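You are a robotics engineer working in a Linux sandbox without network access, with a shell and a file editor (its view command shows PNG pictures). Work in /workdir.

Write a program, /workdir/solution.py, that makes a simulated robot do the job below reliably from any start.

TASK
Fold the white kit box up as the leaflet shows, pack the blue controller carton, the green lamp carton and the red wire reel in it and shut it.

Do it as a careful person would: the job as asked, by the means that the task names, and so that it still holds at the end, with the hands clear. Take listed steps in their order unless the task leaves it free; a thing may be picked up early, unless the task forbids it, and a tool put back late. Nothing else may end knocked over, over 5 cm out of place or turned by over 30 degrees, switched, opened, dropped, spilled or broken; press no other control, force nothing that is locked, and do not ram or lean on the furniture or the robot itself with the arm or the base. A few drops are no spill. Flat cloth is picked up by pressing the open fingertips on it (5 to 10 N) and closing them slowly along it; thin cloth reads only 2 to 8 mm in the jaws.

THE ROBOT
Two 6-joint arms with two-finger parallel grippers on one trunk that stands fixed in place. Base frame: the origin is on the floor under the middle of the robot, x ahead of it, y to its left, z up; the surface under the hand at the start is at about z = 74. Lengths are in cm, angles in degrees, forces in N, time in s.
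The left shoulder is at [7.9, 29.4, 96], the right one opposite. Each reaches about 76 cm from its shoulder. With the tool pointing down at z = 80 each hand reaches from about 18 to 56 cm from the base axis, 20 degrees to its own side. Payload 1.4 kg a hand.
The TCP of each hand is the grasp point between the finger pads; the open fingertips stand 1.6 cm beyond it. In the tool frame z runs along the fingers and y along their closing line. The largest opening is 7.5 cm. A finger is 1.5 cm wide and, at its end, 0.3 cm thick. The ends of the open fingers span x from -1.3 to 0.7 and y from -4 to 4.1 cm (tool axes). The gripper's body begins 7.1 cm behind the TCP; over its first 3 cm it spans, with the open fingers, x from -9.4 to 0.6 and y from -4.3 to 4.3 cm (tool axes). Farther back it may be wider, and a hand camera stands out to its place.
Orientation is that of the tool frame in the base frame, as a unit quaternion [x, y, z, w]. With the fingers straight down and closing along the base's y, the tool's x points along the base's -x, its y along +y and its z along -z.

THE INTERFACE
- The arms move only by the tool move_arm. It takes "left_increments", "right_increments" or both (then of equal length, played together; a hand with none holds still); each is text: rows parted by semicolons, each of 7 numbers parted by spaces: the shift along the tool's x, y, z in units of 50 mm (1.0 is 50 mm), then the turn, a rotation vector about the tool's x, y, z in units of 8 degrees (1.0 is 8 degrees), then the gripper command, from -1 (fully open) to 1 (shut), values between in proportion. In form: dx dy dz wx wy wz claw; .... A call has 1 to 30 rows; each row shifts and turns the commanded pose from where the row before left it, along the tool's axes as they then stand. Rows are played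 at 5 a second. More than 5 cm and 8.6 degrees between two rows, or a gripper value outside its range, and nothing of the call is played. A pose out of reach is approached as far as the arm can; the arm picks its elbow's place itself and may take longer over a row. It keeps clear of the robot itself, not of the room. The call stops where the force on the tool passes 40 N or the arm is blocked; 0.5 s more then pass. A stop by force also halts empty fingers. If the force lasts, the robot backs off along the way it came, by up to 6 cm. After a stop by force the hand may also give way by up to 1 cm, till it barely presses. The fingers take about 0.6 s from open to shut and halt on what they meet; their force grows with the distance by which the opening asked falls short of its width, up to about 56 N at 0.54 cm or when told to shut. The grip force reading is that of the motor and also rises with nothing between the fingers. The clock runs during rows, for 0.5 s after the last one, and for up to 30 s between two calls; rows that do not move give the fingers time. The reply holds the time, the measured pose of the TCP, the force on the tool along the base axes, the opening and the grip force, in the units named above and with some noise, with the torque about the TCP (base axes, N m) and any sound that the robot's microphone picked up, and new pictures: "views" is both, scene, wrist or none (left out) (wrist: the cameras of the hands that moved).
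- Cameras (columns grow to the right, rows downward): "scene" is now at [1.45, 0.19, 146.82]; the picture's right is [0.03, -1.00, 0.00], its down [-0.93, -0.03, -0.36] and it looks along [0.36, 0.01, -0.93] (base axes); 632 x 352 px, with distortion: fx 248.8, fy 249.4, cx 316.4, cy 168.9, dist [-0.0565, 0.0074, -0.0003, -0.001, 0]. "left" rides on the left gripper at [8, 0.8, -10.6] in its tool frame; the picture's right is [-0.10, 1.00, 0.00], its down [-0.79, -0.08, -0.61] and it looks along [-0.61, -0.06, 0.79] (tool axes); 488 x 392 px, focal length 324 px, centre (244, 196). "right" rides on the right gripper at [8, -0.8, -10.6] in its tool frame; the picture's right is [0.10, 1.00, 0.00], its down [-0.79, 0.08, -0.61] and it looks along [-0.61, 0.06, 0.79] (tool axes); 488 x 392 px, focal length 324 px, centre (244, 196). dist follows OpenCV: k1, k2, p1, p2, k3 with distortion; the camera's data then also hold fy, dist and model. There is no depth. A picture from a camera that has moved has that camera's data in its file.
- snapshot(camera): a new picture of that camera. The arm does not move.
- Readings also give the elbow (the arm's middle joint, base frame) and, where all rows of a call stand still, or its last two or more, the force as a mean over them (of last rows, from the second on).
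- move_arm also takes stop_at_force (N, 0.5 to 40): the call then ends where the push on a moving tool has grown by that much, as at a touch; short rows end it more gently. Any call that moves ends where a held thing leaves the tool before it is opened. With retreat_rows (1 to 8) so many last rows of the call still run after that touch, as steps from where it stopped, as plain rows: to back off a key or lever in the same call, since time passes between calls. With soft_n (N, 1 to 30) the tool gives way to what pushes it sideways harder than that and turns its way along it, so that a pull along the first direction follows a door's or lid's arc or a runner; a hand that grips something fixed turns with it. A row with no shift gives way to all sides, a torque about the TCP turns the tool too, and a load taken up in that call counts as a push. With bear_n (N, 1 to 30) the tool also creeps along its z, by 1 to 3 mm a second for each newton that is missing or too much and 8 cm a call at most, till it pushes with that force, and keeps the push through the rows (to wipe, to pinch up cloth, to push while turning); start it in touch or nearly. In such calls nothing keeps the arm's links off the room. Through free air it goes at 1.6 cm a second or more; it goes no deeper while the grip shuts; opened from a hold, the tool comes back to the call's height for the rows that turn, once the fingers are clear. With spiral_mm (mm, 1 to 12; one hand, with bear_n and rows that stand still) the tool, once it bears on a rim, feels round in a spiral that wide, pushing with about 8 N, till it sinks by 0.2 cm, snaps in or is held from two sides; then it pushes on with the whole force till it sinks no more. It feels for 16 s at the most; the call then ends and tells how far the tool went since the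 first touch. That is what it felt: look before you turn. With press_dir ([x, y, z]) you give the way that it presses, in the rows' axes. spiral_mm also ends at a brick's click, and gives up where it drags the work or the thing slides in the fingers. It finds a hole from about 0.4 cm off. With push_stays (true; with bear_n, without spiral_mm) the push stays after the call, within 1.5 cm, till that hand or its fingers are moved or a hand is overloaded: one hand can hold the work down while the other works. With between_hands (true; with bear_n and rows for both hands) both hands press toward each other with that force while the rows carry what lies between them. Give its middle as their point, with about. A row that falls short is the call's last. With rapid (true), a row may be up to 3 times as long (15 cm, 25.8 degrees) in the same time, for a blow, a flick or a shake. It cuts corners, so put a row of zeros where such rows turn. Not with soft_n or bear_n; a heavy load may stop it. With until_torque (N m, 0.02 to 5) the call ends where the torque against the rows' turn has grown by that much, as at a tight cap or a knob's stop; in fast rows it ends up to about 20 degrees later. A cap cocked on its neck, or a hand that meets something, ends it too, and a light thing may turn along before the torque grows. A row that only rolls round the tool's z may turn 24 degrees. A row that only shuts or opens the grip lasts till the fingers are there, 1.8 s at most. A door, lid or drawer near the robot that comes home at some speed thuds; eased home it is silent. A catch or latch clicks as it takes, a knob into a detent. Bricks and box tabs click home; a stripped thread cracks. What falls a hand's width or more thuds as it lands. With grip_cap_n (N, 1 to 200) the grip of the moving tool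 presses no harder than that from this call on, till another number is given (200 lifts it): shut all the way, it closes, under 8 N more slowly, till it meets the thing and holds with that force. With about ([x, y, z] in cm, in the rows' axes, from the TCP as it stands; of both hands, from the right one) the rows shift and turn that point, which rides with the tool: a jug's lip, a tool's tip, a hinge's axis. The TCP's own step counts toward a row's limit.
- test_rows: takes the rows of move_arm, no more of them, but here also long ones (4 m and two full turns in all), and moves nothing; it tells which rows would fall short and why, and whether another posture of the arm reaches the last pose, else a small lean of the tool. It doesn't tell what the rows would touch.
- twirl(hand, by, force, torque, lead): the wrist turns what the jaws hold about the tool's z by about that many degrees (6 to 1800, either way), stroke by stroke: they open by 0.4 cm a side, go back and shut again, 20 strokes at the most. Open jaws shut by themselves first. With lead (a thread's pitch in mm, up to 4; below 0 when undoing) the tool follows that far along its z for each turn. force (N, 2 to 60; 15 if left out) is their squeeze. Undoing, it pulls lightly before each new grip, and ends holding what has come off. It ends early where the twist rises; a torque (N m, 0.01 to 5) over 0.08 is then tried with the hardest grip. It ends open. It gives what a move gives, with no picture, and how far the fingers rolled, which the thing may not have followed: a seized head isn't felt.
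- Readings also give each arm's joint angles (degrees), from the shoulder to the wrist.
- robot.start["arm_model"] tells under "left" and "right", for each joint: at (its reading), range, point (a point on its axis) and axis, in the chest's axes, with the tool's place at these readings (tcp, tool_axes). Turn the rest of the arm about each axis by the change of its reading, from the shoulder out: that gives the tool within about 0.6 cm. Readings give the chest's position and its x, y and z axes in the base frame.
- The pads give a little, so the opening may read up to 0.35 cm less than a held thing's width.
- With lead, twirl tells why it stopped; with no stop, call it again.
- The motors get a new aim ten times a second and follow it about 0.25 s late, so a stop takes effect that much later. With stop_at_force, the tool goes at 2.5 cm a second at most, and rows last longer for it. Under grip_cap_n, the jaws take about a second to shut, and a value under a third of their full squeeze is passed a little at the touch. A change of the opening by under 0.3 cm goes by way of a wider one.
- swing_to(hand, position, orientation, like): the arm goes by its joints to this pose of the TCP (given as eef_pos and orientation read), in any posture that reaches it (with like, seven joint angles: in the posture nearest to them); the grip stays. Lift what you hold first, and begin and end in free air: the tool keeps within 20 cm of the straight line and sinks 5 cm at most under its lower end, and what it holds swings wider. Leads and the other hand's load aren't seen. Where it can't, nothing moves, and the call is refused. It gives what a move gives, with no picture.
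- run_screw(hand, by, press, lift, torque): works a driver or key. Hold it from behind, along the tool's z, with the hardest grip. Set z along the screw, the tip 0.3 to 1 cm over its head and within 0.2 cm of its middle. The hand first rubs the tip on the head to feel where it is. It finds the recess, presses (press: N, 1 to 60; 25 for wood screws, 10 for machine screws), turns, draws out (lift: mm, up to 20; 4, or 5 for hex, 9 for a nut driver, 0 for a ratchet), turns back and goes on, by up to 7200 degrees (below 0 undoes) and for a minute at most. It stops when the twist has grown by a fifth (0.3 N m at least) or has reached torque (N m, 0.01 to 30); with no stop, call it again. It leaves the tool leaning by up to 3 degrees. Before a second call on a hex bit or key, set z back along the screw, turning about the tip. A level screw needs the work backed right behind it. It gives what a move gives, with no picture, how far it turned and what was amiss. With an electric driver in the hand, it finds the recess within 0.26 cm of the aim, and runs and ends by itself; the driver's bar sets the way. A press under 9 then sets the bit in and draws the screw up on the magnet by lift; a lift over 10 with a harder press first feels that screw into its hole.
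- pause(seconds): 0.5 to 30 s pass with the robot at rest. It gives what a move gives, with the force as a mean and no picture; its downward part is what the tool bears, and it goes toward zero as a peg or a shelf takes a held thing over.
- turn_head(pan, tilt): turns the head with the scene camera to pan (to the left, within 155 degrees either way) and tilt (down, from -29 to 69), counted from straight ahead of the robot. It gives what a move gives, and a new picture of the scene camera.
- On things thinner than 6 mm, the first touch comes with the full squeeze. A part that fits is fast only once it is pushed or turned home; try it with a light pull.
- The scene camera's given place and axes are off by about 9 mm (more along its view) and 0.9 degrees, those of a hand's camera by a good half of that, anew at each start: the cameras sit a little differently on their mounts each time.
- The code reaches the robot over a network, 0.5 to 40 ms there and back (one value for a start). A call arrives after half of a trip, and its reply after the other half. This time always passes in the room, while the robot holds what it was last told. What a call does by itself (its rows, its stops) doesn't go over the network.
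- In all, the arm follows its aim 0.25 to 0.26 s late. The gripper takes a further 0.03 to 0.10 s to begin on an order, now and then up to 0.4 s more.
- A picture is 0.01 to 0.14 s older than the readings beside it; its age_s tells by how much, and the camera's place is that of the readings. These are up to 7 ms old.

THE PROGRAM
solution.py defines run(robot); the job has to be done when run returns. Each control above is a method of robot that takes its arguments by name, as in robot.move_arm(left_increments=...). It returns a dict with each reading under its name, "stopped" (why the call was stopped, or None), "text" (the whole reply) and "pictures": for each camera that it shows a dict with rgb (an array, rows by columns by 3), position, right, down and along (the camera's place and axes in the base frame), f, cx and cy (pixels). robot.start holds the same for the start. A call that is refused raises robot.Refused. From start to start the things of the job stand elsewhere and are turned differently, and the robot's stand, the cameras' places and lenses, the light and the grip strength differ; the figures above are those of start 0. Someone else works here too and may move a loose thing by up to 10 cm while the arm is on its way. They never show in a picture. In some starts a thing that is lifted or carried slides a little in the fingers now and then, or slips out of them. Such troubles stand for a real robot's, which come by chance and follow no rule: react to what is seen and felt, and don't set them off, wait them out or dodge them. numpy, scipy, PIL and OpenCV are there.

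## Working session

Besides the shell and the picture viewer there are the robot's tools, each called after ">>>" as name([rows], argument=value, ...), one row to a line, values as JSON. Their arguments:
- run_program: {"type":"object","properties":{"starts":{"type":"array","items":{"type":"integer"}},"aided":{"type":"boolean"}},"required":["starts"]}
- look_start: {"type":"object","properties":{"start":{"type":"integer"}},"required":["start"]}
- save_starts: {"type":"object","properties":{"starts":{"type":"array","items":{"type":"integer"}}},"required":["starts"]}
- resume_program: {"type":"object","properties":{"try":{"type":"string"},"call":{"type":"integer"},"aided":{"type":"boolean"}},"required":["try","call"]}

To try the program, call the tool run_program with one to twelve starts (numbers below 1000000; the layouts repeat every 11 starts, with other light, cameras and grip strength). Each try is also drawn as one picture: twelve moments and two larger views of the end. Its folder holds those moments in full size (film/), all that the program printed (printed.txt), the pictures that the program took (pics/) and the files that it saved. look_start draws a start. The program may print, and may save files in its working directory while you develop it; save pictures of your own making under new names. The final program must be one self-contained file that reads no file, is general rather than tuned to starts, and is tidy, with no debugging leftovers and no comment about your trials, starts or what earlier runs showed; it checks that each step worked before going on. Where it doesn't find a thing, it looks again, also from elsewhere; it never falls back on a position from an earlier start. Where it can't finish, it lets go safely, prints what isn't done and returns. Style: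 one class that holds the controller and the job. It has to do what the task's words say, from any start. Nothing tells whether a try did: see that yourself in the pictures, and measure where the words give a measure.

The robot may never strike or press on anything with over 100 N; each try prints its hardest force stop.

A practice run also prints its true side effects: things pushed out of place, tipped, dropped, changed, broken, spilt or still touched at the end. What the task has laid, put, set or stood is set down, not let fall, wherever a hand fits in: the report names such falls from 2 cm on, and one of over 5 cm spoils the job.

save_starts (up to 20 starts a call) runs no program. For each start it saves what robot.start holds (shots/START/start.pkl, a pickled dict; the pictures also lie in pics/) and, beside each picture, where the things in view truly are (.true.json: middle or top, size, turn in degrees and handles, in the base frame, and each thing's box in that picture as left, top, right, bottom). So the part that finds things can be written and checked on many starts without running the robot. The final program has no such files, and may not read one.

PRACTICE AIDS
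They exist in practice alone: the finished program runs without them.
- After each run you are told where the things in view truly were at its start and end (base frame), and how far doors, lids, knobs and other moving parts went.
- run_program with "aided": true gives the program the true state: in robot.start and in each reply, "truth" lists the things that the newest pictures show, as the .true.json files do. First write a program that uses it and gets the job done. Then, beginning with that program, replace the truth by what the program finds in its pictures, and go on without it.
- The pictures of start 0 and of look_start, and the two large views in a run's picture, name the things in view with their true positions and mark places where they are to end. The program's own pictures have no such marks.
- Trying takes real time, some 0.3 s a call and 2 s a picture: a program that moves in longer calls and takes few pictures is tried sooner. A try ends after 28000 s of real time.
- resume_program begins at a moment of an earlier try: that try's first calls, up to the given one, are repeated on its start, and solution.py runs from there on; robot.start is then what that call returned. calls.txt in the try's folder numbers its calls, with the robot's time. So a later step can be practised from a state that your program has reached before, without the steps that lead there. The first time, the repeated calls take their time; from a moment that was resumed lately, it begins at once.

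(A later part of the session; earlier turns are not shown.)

```bash
cd /workdir; ls; wc -l src/*.py; cat src/a_head.py
```

```text
dev
pics
runs
shots
solution.py
src
start0
tmp
  357 src/a_head.py
  285 src/b_motion.py
  393 src/c_vision.py
  199 src/d_items.py
  251 src/e_fold.py
  149 src/f_wall.py
   56 src/g_pack.py
  128 src/h_lid.py
   32 src/y_job.py
    4 src/z_run.py
 1854 total
"""Fold the white kit box, pack the two cartons and the reel, and shut the lid.

Lengths are in cm, angles in degrees, forces in N. A pose is the place of the point between the
fingertips together with the tool's axes. The box frame has its origin on the table under the
middle of the floor, x toward the right side and y toward the lid.
"""
import re
from collections import namedtuple
from contextlib import suppress
from itertools import product
from types import SimpleNamespace

import cv2
import numpy as np
from scipy.ndimage import gaussian_filter, map_coordinates
from scipy.optimize import least_squares
from scipy.spatial.transform import Rotation

X, Y, Z = np.eye(3)
TABLE = 74.0
STAND = 17.2  # the grippers stay ahead of this x, clear of the robot's own stand

HANDS = ('left', 'right')
SIDE = {'left': 1, 'right': -1}
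OTHER = {'left': 'right', 'right': 'left'}
JOINTS = [0, 1, 3, 4, 5, 6]  # the readings that belong to real joints
STIFFNESS = np.array([300, 210, 210, 15, 15.5, 10.5])  # N m / rad
TIP = 1.6  # from the TCP to the fingertips
OPEN = 7.5
# Likely size of an arm's errors: joint offsets, place and turn of its base and of its camera.
ARM_ERRORS = np.repeat([2.0, 0.9, 1.0, 0.5, 0.4], [6, 3, 3, 3, 3])
HEAD_ERRORS = np.repeat([0.8, 0.6], 3)

CARD = 0.3
SLOT = (2.9, 6.55, -6.12, -5.67)  # the floor's slots: x from, x to (on both sides), y from, y to
BLUE, GREEN, REEL = 'blue controller carton', 'green lamp carton', 'red wire reel'
ITEMS = {BLUE: (7.6, 5.2), GREEN: (7.0, 3.8), REEL: (4.8, 4.8)}
ITEM_HEIGHT = 1.8
# Where the items go, from the middle of the inside; y counts toward the end that the reel goes to.
PLACES = {BLUE: (-4.1, 0), GREEN: (3.1, -2.5), REEL: (3.4, 2.5)}

FLEX = 0.08  # cm / N that the fingertips give way sideways beyond what the joints tell
CREASE_MOMENT = 18.0  # N cm
# Poses of the box (x, y, yaw) in which the hands reach the panels that are worked on.
LID_TO_RIGHT = np.array([37.0, 3.0, -180.0])
LID_TO_ROBOT = np.array([50.0, 0.0, 90.0])
PACKING = np.array([35.5, 1.5, -180.0])

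# The panels that are lifted from the table: the middle of the crease, the panel's length, where
# the box is held meanwhile, the angle to bend it to and the least angle that it has to keep.
Fold = namedtuple('Fold', 'hinge length hold peak enough')
FOLDS = {'left side': Fold((-8.65, 0), 5.15, (1.5, 0), 162, 84),
         'right side': Fold((8.65, 0), 5.15, (-1.5, 0), 162, 84),
         'front wall': Fold((0, -6.65), 5.1, None, None, None),
         'inner wall': Fold((2.8, -12.45), 4.85, None, None, None),
         'flap': Fold((0, 24), 4.2, (0, 15.5), 103, 50),
         'left wing': Fold((-8.25, 18.7), 4.25, (1, 18), 170, 89),
         'right wing': Fold((8.25, 18.7), 4.25, (-1, 18), 170, 89)}


class Trouble(Exception):
    """A step cannot be carried out."""


def vec(*values):
    return np.array(values, float)


def norm(v):
    return np.linalg.norm(v)


def unit(v):
    return np.asarray(v, float) / norm(v)


def sin(angle):
    return np.sin(np.radians(angle))


def cos(angle):
    return np.cos(np.radians(angle))


def wrap(angle):
    return (angle + 180) % 360 - 180


def heading(v):
    return np.degrees(np.arctan2(v[1], v[0]))


def level(angle):
    """The horizontal direction with this heading."""
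    return vec(cos(angle), sin(angle), 0)


def raised(out, angle):
    """The horizontal direction `out`, lifted by an angle."""
    return cos(angle) * out + sin(angle) * Z


def turn(axis, angle):
    x, y, z = unit(axis)
    skew = np.array([[0, -z, y], [z, 0, -x], [-y, x, 0]])
    return np.eye(3) + sin(angle) * skew + (1 - cos(angle)) * skew @ skew


def to_rotvec(R):
    return np.degrees(Rotation.from_matrix(R).as_rotvec())


def from_rotvec(w):
    return turn(w, norm(w)) if np.any(w) else np.eye(3)


def tool(camera, toward=X, lean=0):
    """Axes of a tool that points down, its camera on one side, its wrist leaning one way."""
    x = level(heading(camera))
    return turn(np.cross(Z, toward), lean) @ np.stack([x, np.cross(x, Z), -Z], 1)


def forward(arm, q):
    """Pose of an arm at these joint angles, with a point and the axis of each joint."""
    R, t, points, axes = np.eye(3), np.zeros(3), [], []
    for point, axis, angle in zip(arm.point, arm.axis, q - arm.at):
        points.append(R @ point + t)
        axes.append(R @ axis)
        step = turn(axis, angle)
        t = t + R @ (point - step @ point)
        R = R @ step
    return R @ arm.tip + t, R @ arm.axes, np.array(points), np.array(axes)


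def jacobian(tip, points, axes):
    return np.vstack([np.cross(axes, tip - points).T, axes.T])


def inverse(arm, p, R, q, slack=0.3):
    """Joint angles near q that give this pose, the tool's axes within `slack` degrees; or None."""
    weight = np.repeat([1.0, 0.1 / np.radians(slack)], 3)
    last = np.inf
    for _ in range(40):
        tip, axes, *joints = forward(arm, q)
        miss = np.r_[p - tip, np.radians(to_rotvec(R @ axes.T))] * weight
        if norm(miss) < 0.01 or abs(last - norm(miss)) < 0.01 * norm(miss):
            break
        last = norm(miss)
        J = jacobian(tip, *joints) * weight[:, None]
        J *= np.where(J.T @ miss > 0, q < arm.high, q > arm.low)
        step = np.degrees(np.linalg.solve(J.T @ J + 0.3 * np.eye(6), J.T @ miss))
        q = np.clip(q + step * min(1, 20 / abs(step).max()), arm.low, arm.high)
    return q if norm(miss) < 0.1 else None


def with_errors(arm, errors):
    """The arm as it really is, given its errors in the order of ARM_ERRORS."""
    R, base = from_rotvec(errors[9:12]), arm.point[0]
    shift = base + errors[6:9] - R @ base
    return SimpleNamespace(
        at=arm.at - errors[:6], low=arm.low, high=arm.high, point=arm.point @ R.T + shift,
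        axis=arm.axis @ R.T, tip=R @ arm.tip + shift, axes=R @ arm.axes,
        eye=arm.eye + errors[12:15], eye_axes=from_rotvec(errors[15:18]) @ arm.eye_axes)


def camera_of(picture):
    axes = np.array([picture['right'], picture['down'], picture['along']]).T
    lens = np.array([[picture['f'], 0, picture['cx'] - 0.5],
                     [0, picture.get('fy', picture['f']), picture['cy'] - 0.5], [0, 0, 1]])
    return SimpleNamespace(
        rgb=np.asarray(picture['rgb'], np.float32), p=vec(*picture['position']), lens=lens,
        R=Rotation.from_matrix(axes).as_matrix(), dist=vec(*picture.get('dist', [0] * 5)))


def placed(view, p, R):
    return SimpleNamespace(**{**vars(view), 'p': p, 'R': R})


def nudged(view, change):
    return placed(view, view.p + change[:3], from_rotvec(change[3:]) @ view.R)


def project(view, points):
    local = (points - view.p) @ view.R
    x, y = np.moveaxis(local[..., :2] / np.maximum(local[..., 2:], 0.5), -1, 0)
    k1, k2, p1, p2, k3 = view.dist
    r2 = np.minimum(x * x + y * y, 3)
    k = 1 + r2 * (k1 + r2 * (k2 + r2 * k3))
    bent = np.stack([x * k + 2 * p1 * x * y + p2 * (r2 + 2 * x * x),
                     y * k + 2 * p2 * x * y + p1 * (r2 + 2 * y * y)], -1)
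    return bent * np.diag(view.lens)[:2] + view.lens[:2, 2]


def rays(view, pixels):
    """Directions through these pixels, one unit long along the camera's axis."""
    flat = cv2.undistortPoints(np.asarray(pixels, float).reshape(-1, 1, 2), view.lens, view.dist)
    return np.c_[flat[:, 0], np.ones(len(flat))] @ view.R.T


def on_plane(view, pixels, z):
    d = rays(view, pixels)
    return view.p + d * (z - view.p[2]) / np.minimum(d[:, 2:], -0.01)


def grid(x0, x1, y0, y1, z, step):
    x, y = np.meshgrid(np.arange(x0, x1, step), np.arange(y0, y1, step), indexing='ij')
    return np.stack([x, y, np.full_like(x, z)], -1)


def resample(view, image, points, border=0):
    pixels = project(view, points).astype(np.float32)
    return cv2.remap(image, pixels, None, cv2.INTER_LINEAR, borderValue=border)


def rest_after(peak):
    """The angle that a crease springs back to."""
    return max(0.0, 0.667 * (peak - 17.7))


def blank_panels():
    """Each panel of the flat blank: parent, a point of its crease, its way out, its outline."""
    def whole(*half):
        return list(half) + [(-x, y) for x, y in half[::-1]]

    def ear(way, end):
        return [(x, way * y) for x, y in
                ((8.95, 6.3), (13.6, 6.3), (13.6, 10.15), (12.6, end), (8.95, end))]

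    panels = {
        'floor': (None, None, None, whole((8.65, -6.65), (8.65, 6.65))),
        'front wall': ('floor', -6.65 * Y, -Y, whole((8.78, -6.65), (8.78, -11.75))),
        'wall top': ('front wall', -11.75 * Y, -Y, whole((8.35, -11.75), (8.35, -12.45))),
        'inner wall': ('wall top', -12.45 * Y, -Y, whole((8.35, -12.45), (8.1, -17.3))),
        'back wall': ('floor', 6.65 * Y, Y, whole((8.65, 6.65), (8.65, 11.75))),
        'lid': ('back wall', 11.75 * Y, Y, whole((8.25, 11.75), (8.25, 24))),
        'flap': ('lid', 24 * Y, Y, whole((7.68, 24), (6.52, 28.2)))}
    right_half = {
        'side': ('floor', 8.65 * X, X, [(8.65, -6.3), (13.8, -6.3), (13.8, 6.3), (8.65, 6.3)]),
        'front ear': ('side', -6.3 * Y, -Y, ear(-1, 12.25)),
        'back ear': ('side', 6.3 * Y, Y, ear(1, 12.1)),
        'wing': ('lid', 8.25 * X, X, [(8.25, 12.3), (9.1, 12.5), (9.9, 13.07), (10.9, 14.2),
                                      (11.95, 15.95), (12.5, 17.05), (12.5, 21.6), (8.25, 23.25)]),
        'tab': ('inner wall', -17.3 * Y, -Y,
                [(3.05, -17.3), (6.47, -17.3), (6.4, -17.6), (3.12, -17.6)])}
    for side, flip in (('right ', vec(1, 1, 1)), ('left ', vec(-1, 1, 1))):
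        for name, (parent, crease, out, outline) in right_half.items():
            parent = side + parent if parent == 'side' else parent
            panels[side + name] = (parent, crease * flip, out * flip, outline * flip[:2])
    return panels


def blank_edges(panels):
    """The bounding planes of each panel, and points along all edges of both its faces."""
    x0, x1, y0, y1 = SLOT
    slots = [vec((s * x0, y0), (s * x1, y0), (s * x1, y1), (s * x0, y1)) for s in (1, -1)]
    planes, samples = [], []
    for index, (parent, _, _, outline) in enumerate(panels.values()):
        corners = np.array(outline)
        normals = np.array([unit((y, -x, 0)) for x, y in np.roll(corners, -1, 0) - corners])
        normals *= np.sign(((corners - corners.mean(0)) * normals[:, :2]).sum(1))[:, None]
        planes.append((np.vstack([normals, Z, -Z]),
                       np.r_[(corners * normals[:, :2]).sum(1), CARD / 2, CARD / 2]))
        for loop in [corners] + ([] if parent else slots):
            for a, b in zip(loop, np.roll(loop, -1, 0)):
                count = max(1, int(norm(b - a) / 0.35))
                samples += [(index, *(a + (b - a) * (k + 0.5) / count), z, *unit(b - a), 0)
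                            for k in range(count) for z in (CARD / 2, -CARD / 2)]
    samples = np.array(samples)
    return planes, samples[:, 0].astype(int), samples[:, 1:4], samples[:, 4:]


PANELS = blank_panels()
NAMES = list(PANELS)
CREASES = [name for name in NAMES if name != 'floor' and not name.endswith('tab')]
PLANES, EDGE_PANEL, EDGE_POINT, EDGE_WAY = blank_edges(PANELS)


def panel_frames(box, bend):
    """Rotations and shifts that take the flat panels to a box at (x, y, yaw) with these bends."""
    frames = {'floor': (turn(Z, box[2]), vec(box[0], box[1], TABLE + CARD / 2))}
    for name in NAMES[1:]:
        parent, crease, out, _ = PANELS[name]
        R, t = frames[parent]
        step = turn((out[1], -out[0], 0), bend.get(name, 0))
        frames[name] = R @ step, t + R @ (crease - step @ crease)
    return tuple(np.array(part) for part in zip(*frames.values()))


def edge_points(frames, which, ahead=0.0):
    panel, flat = EDGE_PANEL[which], EDGE_POINT[which] + ahead * EDGE_WAY[which]
    return np.einsum('nij,nj->ni', frames[0][panel], flat) + frames[1][panel]


def cast(frames, origin, directions):
    """How far each ray goes till it meets the box, and whether it meets a face turned up there."""
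    depth, lit = np.full(len(directions), 1e4), np.zeros(len(directions), bool)
    for index, (R, t, (normals, offsets)) in enumerate(zip(*frames, PLANES)):
        start, way = (origin - t) @ R, directions @ R
        slope = way @ normals.T + 1e-12
        reach = (offsets - normals @ start) / slope
        entries = np.where(slope < 0, reach, -1e4)
        entry, plane = entries.max(1), entries.argmax(1)
        hit = (entry < np.where(slope > 0, reach, 1e4).min(1)) & (entry < depth) & (entry > 0)
        face = (plane >= len(offsets) - 2) & (normals[plane] @ R[2] > 0.6)
        if index == 0:
            x, y, _ = (start + entry[:, None] * way).T
            face &= ~((SLOT[0] < abs(x)) & (abs(x) < SLOT[1]) & (SLOT[2] < y) & (y < SLOT[3]))
        depth[hit], lit[hit] = entry[hit], face[hit]
    return depth, lit


def visible_edges(frames, view, which):
    """Those of the edge points that the view should show, with their pixels and outward normals.

    An edge is of kind 0 where a bright face ends, of kind 1 where a steep one stands out on the table.
    """
    points = edge_points(frames, which)
    pixels, depth = project(view, points), (points - view.p) @ view.R[:, 2]
    keep = (depth > 3) & (pixels > 4).all(1) & (pixels < vec(*view.mask.shape[::-1]) - 5).all(1)
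    keep[keep] = view.mask[pixels[keep, 1].astype(int), pixels[keep, 0].astype(int)] == 0
    which, pixels, depth, high = which[keep], pixels[keep], depth[keep], points[keep, 2] > TABLE + 1
    if not len(which):
        return which, pixels, pixels, which
    way = project(view, edge_points(frames, which, 0.05)) - pixels
    normals = way[:, ::-1] * [1, -1] / (np.linalg.norm(way, axis=1, keepdims=True) + 1e-9)
    probes = pixels + vec(0.2, 1.3, -0.2, -1.3)[:, None, None] * normals
    far, lit = (part.reshape(4, -1) for part in cast(frames, view.p, rays(view, probes)))
    kind = (high & ~lit.any(0)).astype(int)
    inside = np.where(kind, far < 1e3, lit)
    keep = (inside[0] == inside[1]) & (inside[2] == inside[3]) & (inside[0] != inside[2])
    keep &= abs(np.minimum(far[0], far[2]) - depth) < 0.4
    normals[inside[0]] *= -1
    return which[keep], pixels[keep], normals[keep], kind[keep]


def find_edges(view, pixels, normals, kind, reach):
    """How far along each normal the edge really lies, in pixels, and how clear it is (0 to 1)."""
    steps = np.arange(-np.ceil(reach) - 2, np.ceil(reach) + 2.1, 0.5)
    line = pixels[:, None] + steps[:, None] * normals[:, None]
    aside = 1.5 * normals[:, None, ::-1] * [1, -1]
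    layer = np.broadcast_to(kind, (len(steps), len(kind)))
    profile = np.mean([map_coordinates(view.card, (layer, *(line + k * aside).T[::-1]), order=1,
                                       mode='nearest').T for k in (-1, 0, 1)], 0)
    inside, outside, drop = profile[:, :-8], profile[:, 8:], profile[:, 2:-6] - profile[:, 6:-2]
    steps, line, rows = steps[4:-4], line[:, 4:-4], np.arange(len(pixels))
    contrast = np.clip((inside - outside) / (abs(inside) + abs(outside) + 8), 0, 1)
    score = contrast ** 2 * np.sqrt(np.maximum(drop, 0)) * np.exp(-0.5 * (steps / reach) ** 2)
    score *= map_coordinates(view.mask, line.T[::-1], order=0, cval=1).T == 0
    best = np.clip(score.argmax(1), 1, len(steps) - 2)
    for _ in range(3):
        climb = np.argmax([drop[rows, best + k] + 1e-6 * (k == 0) for k in (-1, 0, 1)], 0) - 1
        best = np.clip(best + climb, 1, len(steps) - 2)
    a, b, c = (drop[rows, best + k] for k in (-1, 0, 1))
    shift = steps[best] + 0.25 * np.clip((c - a) / np.maximum(2 * b - a - c, 1e-3), -1, 1)
    return shift, np.where(score.max(1) > 0.3, contrast[rows, best], 0)
```

```bash
cd /workdir; cat src/b_motion.py
```

```text
class KitBoxPacker:
    """Controller of both arms and all cameras, and the steps of the job."""

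    def __init__(self, robot):
        self.robot = robot
        self.read = dict(robot.start)
        self.nominal = {hand: self.read_arm(hand) for hand in HANDS}
        self.arm = dict(self.nominal)
        self.head = np.zeros(6)
        self.q, self.sent, self.adrift = {}, {}, set()
        for hand in HANDS:
            self.resync(hand)
        self.jaws = {hand: OPEN for hand in HANDS}
        self.lead = {hand: np.zeros(3) for hand in HANDS}
        self.heard = ''
        self.colours, self.tips, self.sightings = {}, {}, []
        self.box = None
        self.bend = {name: 0.0 for name in CREASES}
        self.working = {}  # the creases being worked on, each with the range of its bend
        self.items, self.loose = {}, set(ITEMS)
        self.carrying = self.reel_end = None
        self.table_edge = self.leaflet = None

    # ---------------------------------------------------------------- the arms

    def read_arm(self, hand):
        model, chest = self.read['arm_model'][hand], vec(*self.read['chest position'])
        axes = Rotation.from_matrix(np.array(model['tool_axes']).T).as_matrix()
        low, high = np.array(model['range'])[JOINTS].T
        (p, R), camera = self.reading(hand), camera_of(self.read['pictures'][hand])
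        return SimpleNamespace(
            at=np.array(model['at'])[JOINTS], low=low + 1, high=high - 1,
            point=np.array(model['point'])[JOINTS] + chest,
            axis=np.array([unit(model['axis'][j]) for j in JOINTS]),
            tip=model['tcp'] + chest + TIP * axes[:, 2], axes=axes,
            eye=(camera.p - p) @ R, eye_axes=R.T @ camera.R)

    def call(self, control, **arguments):
        try:
            reply = getattr(self.robot, control)(**arguments)
        except self.robot.Refused as refusal:
            raise Trouble(f'{control} was refused: {refusal}') from refusal
        self.read.update(reply)
        self.heard += ''.join(row for row in reply['text'].split('\n') if row.startswith('heard'))
        if reply['stopped']:
            for hand in HANDS:
                self.resync(hand)
        return reply

    def reading(self, hand):
        R = Rotation.from_quat(self.read[hand + '_orientation']).as_matrix()
        return self.read[hand + '_eef_pos'] + TIP * R[:, 2], R

    def joints(self, hand):
        return np.array(self.read[hand + '_joint angles'])[JOINTS]

    def force(self, hand):
        return vec(*self.read[hand + '_ft_force'])

    def width(self, hand):
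        return self.read[hand + '_width']

    def pose(self, hand):
        """Where the hand really is."""
        return forward(self.arm[hand], self.joints(hand))[:2]

    def aim(self, hand):
        """Where the hand has been told to be."""
        return forward(self.arm[hand], self.q[hand])[:2]

    def resync(self, hand):
        """Count further rows from where the hand is, as the robot does after a stop."""
        self.q[hand], self.sent[hand] = self.joints(hand), self.reading(hand)
        self.adrift.add(hand)

    def anchor(self, hand):
        """Name the pose outright: after a stop, the robot may count from a slightly different one."""
        p, R = self.sent[hand]
        with suppress(Trouble):
            reply = self.call('swing_to', hand=hand, position=list(p - TIP * R[:, 2]),
                              orientation=list(Rotation.from_matrix(R).as_quat()),
                              like=self.read[hand + '_joint angles'])
            if not reply['stopped']:
                self.adrift.discard(hand)

    def solve(self, hand, p, R):
        """Joint angles for a pose, with the elbow up, or None."""
        azimuth = heading(p - self.arm[hand].point[0])
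        roll = SIDE[hand] * wrap(heading(R[:, 0]) - azimuth - 180)
        if abs(roll) > 135:
            return None
        return inverse(self.arm[hand], p, R, vec(-SIDE[hand] * azimuth, 40, 80, 45, 90, roll))

    def nearest(self, hand, p, R, q):
        """Joint angles near q for a pose; at the end of the wrist's range, the tool may lean a little."""
        for slack in (0.3, 3):
            found = inverse(self.arm[hand], p, R, q, slack)
            if found is not None:
                return found
        raise Trouble(f'the {hand} hand cannot reach {p.round(1)}')

    def reachable(self, hand, poses):
        """How many of these poses the hand can take one after the other, clear of the stand."""
        corners = np.array([(x, way * (OPEN / 2 + y), z) for way in (1, -1) for x, y, z in
                            ((0.6, 0.3, 0), (0.6, 2.6, -8.7), (-9.4, 2.6, -8.7), (7.5, 0, -12))])
        q = None
        for count, (p, R, *_) in enumerate(poses):
            q = self.solve(hand, p, R) if q is None else inverse(self.arm[hand], p, R, q)
            if q is None or abs(q[5]) > 113:
                return count
            if p[0] < STAND + 14 and any(tip[0] + (corners @ axes[0]).min() < STAND for tip, axes in
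                                         ((p, R), forward(self.nominal[hand], q)[:2])):
                return count
        return len(poses)

    def plan(self, hand, path, step=3.5, angle=7.5, after=None):
        """Joint angles and jaw openings, row by row, through poses (p, R) or (p, R, opening)."""
        q, jaws = after or (self.q[hand], self.jaws[hand])
        (p, R), plan = forward(self.arm[hand], q)[:2], []
        for to, axes, *opening in path:
            if opening and abs(opening[0] - jaws) > 0.33:  # a smaller change would go by a wider opening
                jaws = opening[0]
            swing = to_rotvec(R.T @ axes)
            count = int(max(1, np.ceil(norm(to - p) / step), np.ceil(norm(swing) / angle)))
            for part in np.arange(1, count + 1) / count:
                q = self.nearest(hand, p + (to - p) * part, R @ from_rotvec(swing * part), q)
                plan.append((q, jaws))
            p, R = to, axes
        return plan

    def play(self, plans, wait=0, holding=False, **options):
        """Send the planned rows. Tells whether all of them were played.

        Where a panel springs out of the fingers, the hands carry on unless they are to be holding it.
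        """
        count = max(map(len, plans.values())) + wait
        meant = {hand: plans.get(hand, [(self.q[hand], self.jaws[hand])]) for hand in HANDS}
        for first in range(0, count, 30):
            reply = self.call('move_arm', **options, **{
                hand + '_increments': ';'.join(self.row(hand, *plan[min(index, len(plan) - 1)])
                                               for index in range(first, min(first + 30, count)))
                for hand, plan in plans.items()})
            if reply['stopped'] or 'out of reach' in reply['text']:
                for hand in plans:
                    self.resync(hand)
                slip = re.search(r'row (\d+).*left the tool', reply['stopped'] or '')
                if not slip or holding or self.carrying:
                    self.carrying = None if slip else self.carrying
                    return False
                rest = {hand: plan[first + int(slip[1]) - 1:] or plan[-1:] for hand, plan in meant.items()}
                return (self.move({hand: [(*forward(self.arm[hand], plan[0][0])[:2], plan[0][1])]
                                   for hand, plan in rest.items()}, step=1.5, angle=5)
                        and self.play({hand: rest[hand] for hand in plans}, wait, **options))
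        return True

    def row(self, hand, q, opening):
        """The text of the row that takes a hand on to these joint angles."""
        (p, R), (to, axes) = self.sent[hand], forward(self.nominal[hand], q)[:2]
        self.q[hand], self.jaws[hand], self.sent[hand] = q, opening, (to, axes)
        shift = (to - TIP * axes[:, 2] - p + TIP * R[:, 2]) @ R
        claw = np.clip(1 - 2 * opening / OPEN, -1, 1)
        return ' '.join(f'{value:.5f}' for value in (*shift / 5, *to_rotvec(R.T @ axes) / 8, claw))

    def move(self, paths, step=3.5, angle=7.5, **options):
        plans = {hand: self.plan(hand, path, step, angle) for hand, path in paths.items()}
        return self.play(plans, **options)

    def go(self, hand, *path, **options):
        """Take one hand through these poses; a stop on the way is trouble."""
        if not self.move({hand: path}, **options):
            raise Trouble(f'the {hand} hand was stopped: {self.read["stopped"] or "out of reach"}')

    def grip(self, hand, opening, force=200):
        self.go(hand, (*self.aim(hand), opening), wait=1 if opening else 5, grip_cap_n=force)

    def settle(self, hand, p, R):
        """Go to a pose in free air, making up for friction. Returns what had to be added for that."""
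        self.go(hand, (p, R), wait=1)
        miss = p - self.pose(hand)[0]
        fix = 0.8 * miss * min(1, 1 / norm(miss)) * (norm(miss) > 0.2)
        if fix.any():
            self.go(hand, (p + fix, R), wait=1)
        return fix

    def route(self, hand, p, R, opening, height):
        """Plan the way up to this height above the table, across by the joints, and down."""
        def above(point, x=0):
            return vec(max(x, point[0]), point[1], max(TABLE + height, point[2]))

        start, axes = self.aim(hand)
        try:
            plan = self.plan(hand, [(above(start), axes), (above(start, STAND + 11), axes)])
        except Trouble:
            plan = self.plan(hand, [(above(start, STAND + 11), tool(axes[:, 0]))])
        first, last = plan[-1][0], self.solve(hand, above(p, STAND + 11), R)
        if last is None:
            raise Trouble(f'the {hand} hand cannot reach {above(p).round(1)}')
        poses = [forward(self.arm[hand], q)[:2] for q in np.linspace(first, last, 13)]
        pace = max(max(norm(b[0] - a[0]) / 4, norm(to_rotvec(a[1].T @ b[1])) / 7.5)
                   for a, b in zip(poses, poses[1:]))
        for q in np.linspace(first, last, int(12 * pace) + 2)[1:]:
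            tip, axes = forward(self.arm[hand], q)[:2]
            lifted = inverse(self.arm[hand], above(tip), axes, q)
            plan.append((q if lifted is None else lifted, opening))
        return plan + self.plan(hand, [(above(p), R), (p, R)], after=plan[-1])

    def travel(self, goals, height=10, **options):
        """Take each hand to its goal (p, R, opening), over everything on the table."""
        plans = {hand: self.route(hand, *goal, height) for hand, goal in goals.items()}
        self.lead.update({hand: np.zeros(3) for hand in goals})
        if not self.play(plans, wait=1, **options):
            raise Trouble(f'a hand was stopped on its way: {self.read["stopped"] or "out of reach"}')
        for hand in goals:
            if hand in self.adrift or norm(self.reading(hand)[0] - self.sent[hand][0]) > 1:
                self.anchor(hand)

    def home(self, hand):
        return vec(32, 32 * SIDE[hand], TABLE + 17), tool(-X), self.jaws[hand]

    def retire(self, *hands):
        self.travel({hand: self.home(hand) for hand in hands}, grip_cap_n=200)

    def back_off(self):
        """Put back an item that is carried, let go of the box and take both hands aside."""
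        with suppress(Trouble):
            self.put_back()
        for hand in sorted(HANDS, key=lambda hand: -self.pose(hand)[0][2]):
            with suppress(Trouble):
                self.withdraw(hand)
        for hand in 2 * sorted(HANDS, key=lambda hand: -SIDE[hand] * self.pose(hand)[0][1]):
            if norm(self.pose(hand)[0] - self.home(hand)[0]) > 2:
                with suppress(Trouble):
                    self.retire(hand)

    def put_back(self):
        if self.carrying:
            (hand, p, R), self.carrying = self.carrying, None
            if self.width(hand) > 3:
                self.travel({hand: (p + 1.5 * Z, R, 0)}, height=7.5)
                self.release(hand, p, R)

    def withdraw(self, hand):
        """Let go of whatever a hand holds or presses, and draw the fingers back out of the box."""
        p, R = self.pose(hand)
        if p[2] < TABLE + 15:
            opening = min(OPEN, self.width(hand) + 1.5 * (self.width(hand) > self.jaws[hand] + 0.1))
            with suppress(Trouble):
                self.move({hand: [(p + 0.3 * Z, R)]}, step=1.5)
            self.move({hand: [(*self.aim(hand), opening)]}, wait=3)
            for length in (8, 5, 3):
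                if self.reachable(hand, [(p - length * R[:, 2], R)]):
                    self.move({hand: [(p - length * R[:, 2], R)]}, step=1.5)
                    break

    def persist(self, action, *arguments, tries=7):
        """Do a step; after trouble, back off and begin it again with a new look."""
        for left in reversed(range(tries)):
            try:
                return action(*arguments)
            except Trouble:
                self.back_off()
                if not left:
                    raise

    def pushing(self, hand, p, R, force, contact=None):
        """The pose to ask for so that the soft arm, held back at (p, R), pushes with this force."""
        q = self.nearest(hand, p, R, self.q[hand])
        _, _, *joints = forward(self.arm[hand], q)
        torques = jacobian(p if contact is None else contact, *joints)[:3].T @ force / 100
        return forward(self.arm[hand], q + np.degrees(torques / STIFFNESS))[:2]

    def press(self, hand, p, R, force, contact=None):
        """Press down on a surface at p. Returns the push that has to be asked for to get that."""
        self.go(hand, (p, R), step=0.7)
        asked = 0
        for _ in range(5):
            missing = force - self.force(hand)[2]
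            if abs(missing) < 2.5:
                break
            asked += 0.7 * missing
            self.go(hand, self.pushing(hand, p, R, -asked * Z, contact), step=0.5)
            if self.pose(hand)[0][2] < p[2] - 1.3:
                raise Trouble(f'the {hand} hand finds nothing to press on')
        return asked
```

```bash
cd /workdir; cat src/e_fold.py; cat src/y_job.py src/z_run.py
```

```text
    def carry_path(self, goal):
        """The hand and the poses that take the box, held by an upright side, farthest toward goal."""
        change = vec(*(goal - self.box)[:2], wrap(goal[2] - self.box[2]))
        sides = [side for side in HANDS if self.bend[side + ' side'] > 70]
        best = 0, None, None
        for lean, hand, side, way in product((0, 15, -15, 25, -25), HANDS, sides, (1, -1)):
            path = []
            for part in np.linspace(0, 1, 11):
                x, y, yaw = self.box + part * change
                axes, spot = turn(Z, yaw), vec(-8.65 * SIDE[side], 1.5 * way - 0.05 * lean, 2.7)
                path.append((vec(x, y, TABLE) + axes @ spot, tool(way * axes[:, 1], axes[:, 1], lean)))
            count = self.reachable(hand, path)
            if count > best[0]:
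                count = min(count, self.reachable(hand, [(p + 6 * Z, R) for p, R in path]))
                best = max(best, (count, hand, path[:count]), key=lambda option: option[0])
            if best[0] == len(path):
                break
        if best[0] < 2:
            raise Trouble('the box is out of reach')
        return best[1], best[2], self.box + change * (best[0] - 1) / 10

    def carry(self, goal):
        """Take the box by a side and draw it over the table toward a pose."""
        hand, path, _ = self.carry_path(goal)
        self.approach(hand, path[0][0] + 5.5 * Z, path[0][1], 4)
        again, path, end = self.carry_path(goal)
        if again != hand:
            return self.retire(hand)
        self.travel({hand: (path[0][0] + 3.6 * Z, path[0][1], 4)}, height=6)
        self.go(hand, path[0], stop_at_force=12)
        self.grip(hand, 0, 20)
        self.go(hand, *path, step=1.5, angle=5, wait=2, holding=True)
        self.box = end
        self.grip(hand, 3)
        self.go(hand, (path[-1][0] + 4 * Z, path[-1][1]), step=1.5)
        self.retire(hand)
        self.look(moved=1.5)

    def station(self, goal, slack=2.0):
        """Have the box at this pose, with the items out of its way."""
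        self.look()
        for _ in range(12):
            if norm((goal - self.box)[:2]) < slack and abs(wrap(goal[2] - self.box[2])) < 3 * slack:
                return
            self.clear_table()
            upright = max(self.bend['left side'], self.bend['right side']) > 70
            (self.carry if upright else self.line_up)(goal)
        raise Trouble('the box cannot be brought into place')

    # ---------------------------------------------------------------- folding

    def approach(self, hand, p, R, opening, height=9):
        """Hover at a pose over the box and make sure from there that it still is where it was."""
        self.travel({hand: (p, R, opening)}, height, grip_cap_n=200)
        self.check_place(hand)

    def check_place(self, hand):
        before = self.box
        self.look(hand)
        if norm((self.box - before)[:2]) > 1.5 or abs(wrap(self.box[2] - before[2])) > 6:
            raise Trouble('the box has moved')

    def hold(self, hand, spot, force, lean, sideways=0.0):
        """Hold the box down at a spot of its frame with the shut fingers."""
        R = tool(-X, SIDE[hand] * Y, lean)
        self.approach(hand, self.at(*spot[:2], max(7, spot[2] + 4)) - 2 * R[:, 2], R, 0)
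        p = self.at(*spot)
        p += self.settle(hand, p + 1.2 * Z, R) * [1, 1, 0]
        asked = self.press(hand, p, R, force)
        if np.any(sideways):
            self.go(hand, self.pushing(hand, p, R, sideways - asked * Z), step=0.4)

    def lift_off(self, hand):
        """Take a hand that has been holding the box down off it and aside."""
        p, R = self.pose(hand)
        self.go(hand, (p + Z, R), step=0.5)
        self.go(hand, (p + 4 * Z - 3 * R[:, 2], R), step=2)
        self.retire(hand)

    def crease(self, name):
        """Where a panel lying on the table is hinged, its way out, and the way along for the camera."""
        out = self.way(PANELS[name][2])
        along = np.cross(Z, out)
        return self.at(*FOLDS[name].hinge, CARD / 2), out, along if along[0] < 0 else -along

    def steer(self, goals, slack, axes=X + Y + Z, limit=35):
        """Bring each hand to its goal (p, R, force), making up for the arm's give along these axes."""
        goals = {hand: (p + FLEX * force * axes, R, force) for hand, (p, R, force) in goals.items()}
        for _ in range(4):
            paths = {hand: [self.pushing(hand, p + self.lead[hand], R, force)]
                     for hand, (p, R, force) in goals.items()}
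            if not self.move(paths, step=0.7, angle=4):
                raise Trouble(f'a push was stopped: {self.read["stopped"] or "out of reach"}')
            misses = {hand: (p - self.pose(hand)[0]) * axes for hand, (p, _, _) in goals.items()}
            for hand, miss in misses.items():
                self.lead[hand] = self.lead[hand] + 0.8 * miss * min(1, 2 / norm(miss))
                if norm(self.lead[hand]) > 6 or (norm(miss) > slack and norm(self.force(hand)) > limit):
                    raise Trouble(f'the {hand} hand is held back')
            if max(map(norm, misses.values())) < slack:
                return

    def follow(self, hand, *steps):
        """Push along a path of (p, R, force)."""
        for step in steps:
            self.steer({hand: step}, 0.7, X + Y)

    def pinch(self, hand, name):
        """Break a crease: one fingertip presses beside it while the other lifts the panel's edge."""
        length = FOLDS[name].length
        wide = length + 1.5

        def astride(inner, width, lean):
            return inner + width / 2 * raised(out, -lean), tool(along, out, lean)

        hinge, out, along = self.crease(name)
        self.approach(hand, *astride(hinge - 0.7 * out + 7 * Z, wide, 0), wide)
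        hinge, out, along = self.crease(name)
        lean = 3.0
        hinge = hinge + CARD / 2 * Z
        hinge += self.settle(hand, *astride(hinge - 0.7 * out + 1.3 * Z, wide, lean)) * [1, 1, 0]
        inner = hinge - 0.7 * out
        push = -self.press(hand, *astride(inner, wide, lean), 24, inner) * Z
        for _ in range(3):
            torque = 100 * np.cross(Z, out) @ self.read[hand + '_torque']
            balance = torque / (self.force(hand)[2] * wide / 2)  # 1: all on the inner tip, -1: the outer
            if 0.2 < balance < 0.85:
                break
            lean += np.clip(2 * (balance - 0.5), -2, 1.2)
            self.go(hand, self.pushing(hand, *astride(inner, wide, lean), push, inner))
        self.go(hand, self.pushing(hand, *astride(inner, length + 0.6, lean), push, inner))
        holding = self.play({hand: [(self.q[hand], 0)]}, wait=3, holding=True, grip_cap_n=17)
        while (holding and lean > -33 and self.width(hand) > length - 1.5
               and self.solve(hand, *astride(hinge + 0.9 * Z, wide, lean - 4.4)) is not None):
            self.bend[name] = max(self.bend[name], rest_after(9 - lean))
            lean -= 4.4
            width = self.width(hand)
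            inner = hinge - max(0, width + 0.15 - length) * out
            holding = self.move({hand: [self.pushing(hand, *astride(inner, width, lean), push, inner)]},
                                angle=1.5, holding=True)
        if self.width(hand) > length - 1.5:
            self.call('pause', seconds=2)
        width = min(wide, self.width(hand) + 0.9)
        self.move({hand: [(*astride(hinge + 0.6 * Z, width, lean), width),
                          (*astride(hinge - 0.4 * out + 0.9 * Z, wide, lean), wide)]}, step=0.5, wait=2)
        self.go(hand, (hinge + length / 2 * out + 7 * Z, tool(along)))
        self.look(hand, moved=1)

    def slip_under(self, hand, name, depth):
        """Slide the shut fingers along the table under a panel's raised edge."""
        hinge, out, along = self.crease(name)
        R, start = tool(along, out, 42), hinge + (FOLDS[name].length + 1.5) * out + 0.3 * Z
        self.travel({hand: (start + 1.5 * Z, R, 0)}, height=8)
        fix = self.settle(hand, start, R)
        self.go(hand, (start + fix[2] * Z - (1.5 + depth) * out, R), step=0.7)

    def overbend(self, hand, name, peak):
        """Push a panel round its crease to the peak angle and let it spring back."""
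        hinge, out, along = self.crease(name)
        length, rest = FOLDS[name].length, self.bend[name]

        def arc(angle):
            radius = np.interp(angle, [30, 80], [length - 1.1, 1.3 + 0.4 * length])
            normal = raised(out, angle + 90)
            R = tool(along, out, np.interp(angle, [0, 40, 70, 130], [42, 38, 25, 10]))
            p = hinge + radius * raised(out, angle) - 0.3 * normal * (angle > 45)
            return p, R, CREASE_MOMENT / radius * normal * (angle > rest)

        self.working = {name: (0, 112), **{ear: (-51, 4) for ear in CREASES if PANELS[ear][0] == name}}
        self.slip_under(hand, name, 0.9)
        first = max(65, rest + 15)
        self.go(hand, *[self.pushing(hand, *arc(angle)) for angle in np.arange(20, first, 10)], step=0.7)
        self.follow(hand, *[arc(angle) for angle in np.linspace(first, peak, int((peak - first) / 20) + 2)])
        self.call('pause', seconds=3)
        self.bend[name] = rest_after(peak - 10)
        back = min(70, self.bend[name] - 5)
        R = arc(back)[1]
        self.go(hand, *[arc(angle)[:2] for angle in np.linspace(peak, back, 6)],
                (hinge + 4 * out + 4 * Z, R), step=0.9, angle=5)
        self.go(hand, (hinge + 4 * out + 9 * Z, tool(along, out, 15)))

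    def fold_up(self, hand, name):
        """Fold a panel up from the table so that it stays at its angle."""
        fold, holder = FOLDS[name], OTHER[hand]
        peak = fold.peak
        for attempt in range(8):
            if self.bend[name] >= fold.enough:
                return self.retire(hand)
            if self.bend[name] < (13 if attempt < 3 else 10):
                self.pinch(hand, name)
                continue
            self.retire(hand)
            self.hold(holder, (*fold.hold, CARD), 26, 26)
            self.overbend(hand, name, peak)
            self.lift_off(holder)
            self.look(hand, moved=1)
            if self.bend[name] > 40:
                peak = min(175, peak + max(0, fold.enough + 3 - self.bend[name]) / 0.667)
        raise Trouble(f'the {name} does not stay up')

    def fold_side(self, hand):
        self.station(self.facing_away(), 4)
        self.fold_up(hand, hand + ' side')

    def turn_ear(self, hand, name, peak):
        """Take an ear from above and swing it inward round its upright crease."""
        _, crease, out, outline = PANELS[name]

        def held(angle, way):
            axes, origin = (part[NAMES.index(name)] for part in panel_frames(self.box, {**self.bend, name: angle}))
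            spot = np.sign(outline[0][0]) * 11.4 * X + crease + (3.3 if way < 0 else 4.6) * out
            return origin + axes @ spot, tool(way * axes @ out)

        angles = np.linspace(self.bend[name], peak, 18)
        count, way = max((self.reachable(hand, [held(angle, way) for angle in angles]), -way) for way in (1, -1))
        way = -way
        if count < 6:
            raise Trouble(f'the {name} is out of reach')
        p, R = held(angles[0], way)
        self.travel({hand: (p + 4.5 * Z, R, 3.5)}, height=8)
        self.go(hand, (p + self.settle(hand, p + 3 * Z, R), R), stop_at_force=12)
        self.grip(hand, 0, 45)
        self.working[name] = -51, 115
        if self.width(hand) < 0.1:
            raise Trouble(f'the {name} is not between the fingers')
        self.go(hand, *[held(angle, way) for angle in angles[:count]], holding=True)
        self.call('pause', seconds=1.5)
        self.bend[name] = rest_after(angles[count - 1] - 3)
        self.working[name] = self.bend[name] - 24, self.bend[name] + 19
        self.go(hand, *[held(angle, way) for angle in np.linspace(angles[count - 1], self.bend[name], 6)])
        self.grip(hand, 2.2)
        p, R = self.aim(hand)
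        self.go(hand, (p + 3 * Z, R), (p + 6 * Z, R), (p + 7 * Z + 7 * self.way(out), R), step=1.5)
        self.look(hand)

    def fold_ears(self, end):
        """Fold in the two ears at one end while the other hand holds the other end down."""
        self.working = self.working or {f'{side} {end} ear': (-51, 10) for side in HANDS}
        self.station(LID_TO_RIGHT, 3)
        hand, spot = ('left', (0, 11, CARD)) if end == 'front' else ('right', (0, -11, CARD))
        self.hold(OTHER[hand], spot, 22, 30)
        for name in self.working:
            peak = 160
            for _ in range(4):
                if self.bend[name] < 84:
                    self.turn_ear(hand, name, peak)
                    peak += 4 * (self.bend[name] > 70)
            if self.bend[name] < 81:
                raise Trouble(f'the {name} does not stay in')
        self.retire(hand)
        self.lift_off(OTHER[hand])

    # ---------------------------------------------------------------- the job

    def prepare(self):
        self.persist(self.survey)
        self.persist(self.calibrate)
        self.persist(self.clear_table)
        self.persist(self.station, self.facing_away())
        self.persist(self.calibrate)

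    def steps(self):
        return [('make room', self.prepare),
                ('fold the left side', lambda: self.persist(self.fold_side, 'left')),
                ('fold the right side', lambda: self.persist(self.fold_side, 'right')),
                ('fold the front ears', lambda: self.persist(self.fold_ears, 'front')),
                ('fold the back ears', lambda: self.persist(self.fold_ears, 'back')),
                ('fold the double front wall', lambda: self.persist(self.fold_front)),
                ('fold the flap', lambda: self.persist(self.fold_flap)),
                ('fold the right wing', lambda: self.persist(self.fold_wing, 'right')),
                ('fold the left wing', lambda: self.persist(self.fold_wing, 'left')),
                *[(f'pack the {name}', lambda name=name: self.persist(self.pack, name)) for name in ITEMS],
                ('shut the lid', lambda: self.persist(self.shut_lid))]

    def work(self):
        steps = self.steps()
        for done, (_, step) in enumerate(steps):
            self.working = {}
            try:
                step()
            except Trouble as trouble:
                print(f'Stopped: {trouble}. Not done: ' + '; '.join(text for text, _ in steps[done:]) + '.')
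                return
        print('The kit box is folded, packed and shut.')


def run(robot):
    KitBoxPacker(robot).work()
```

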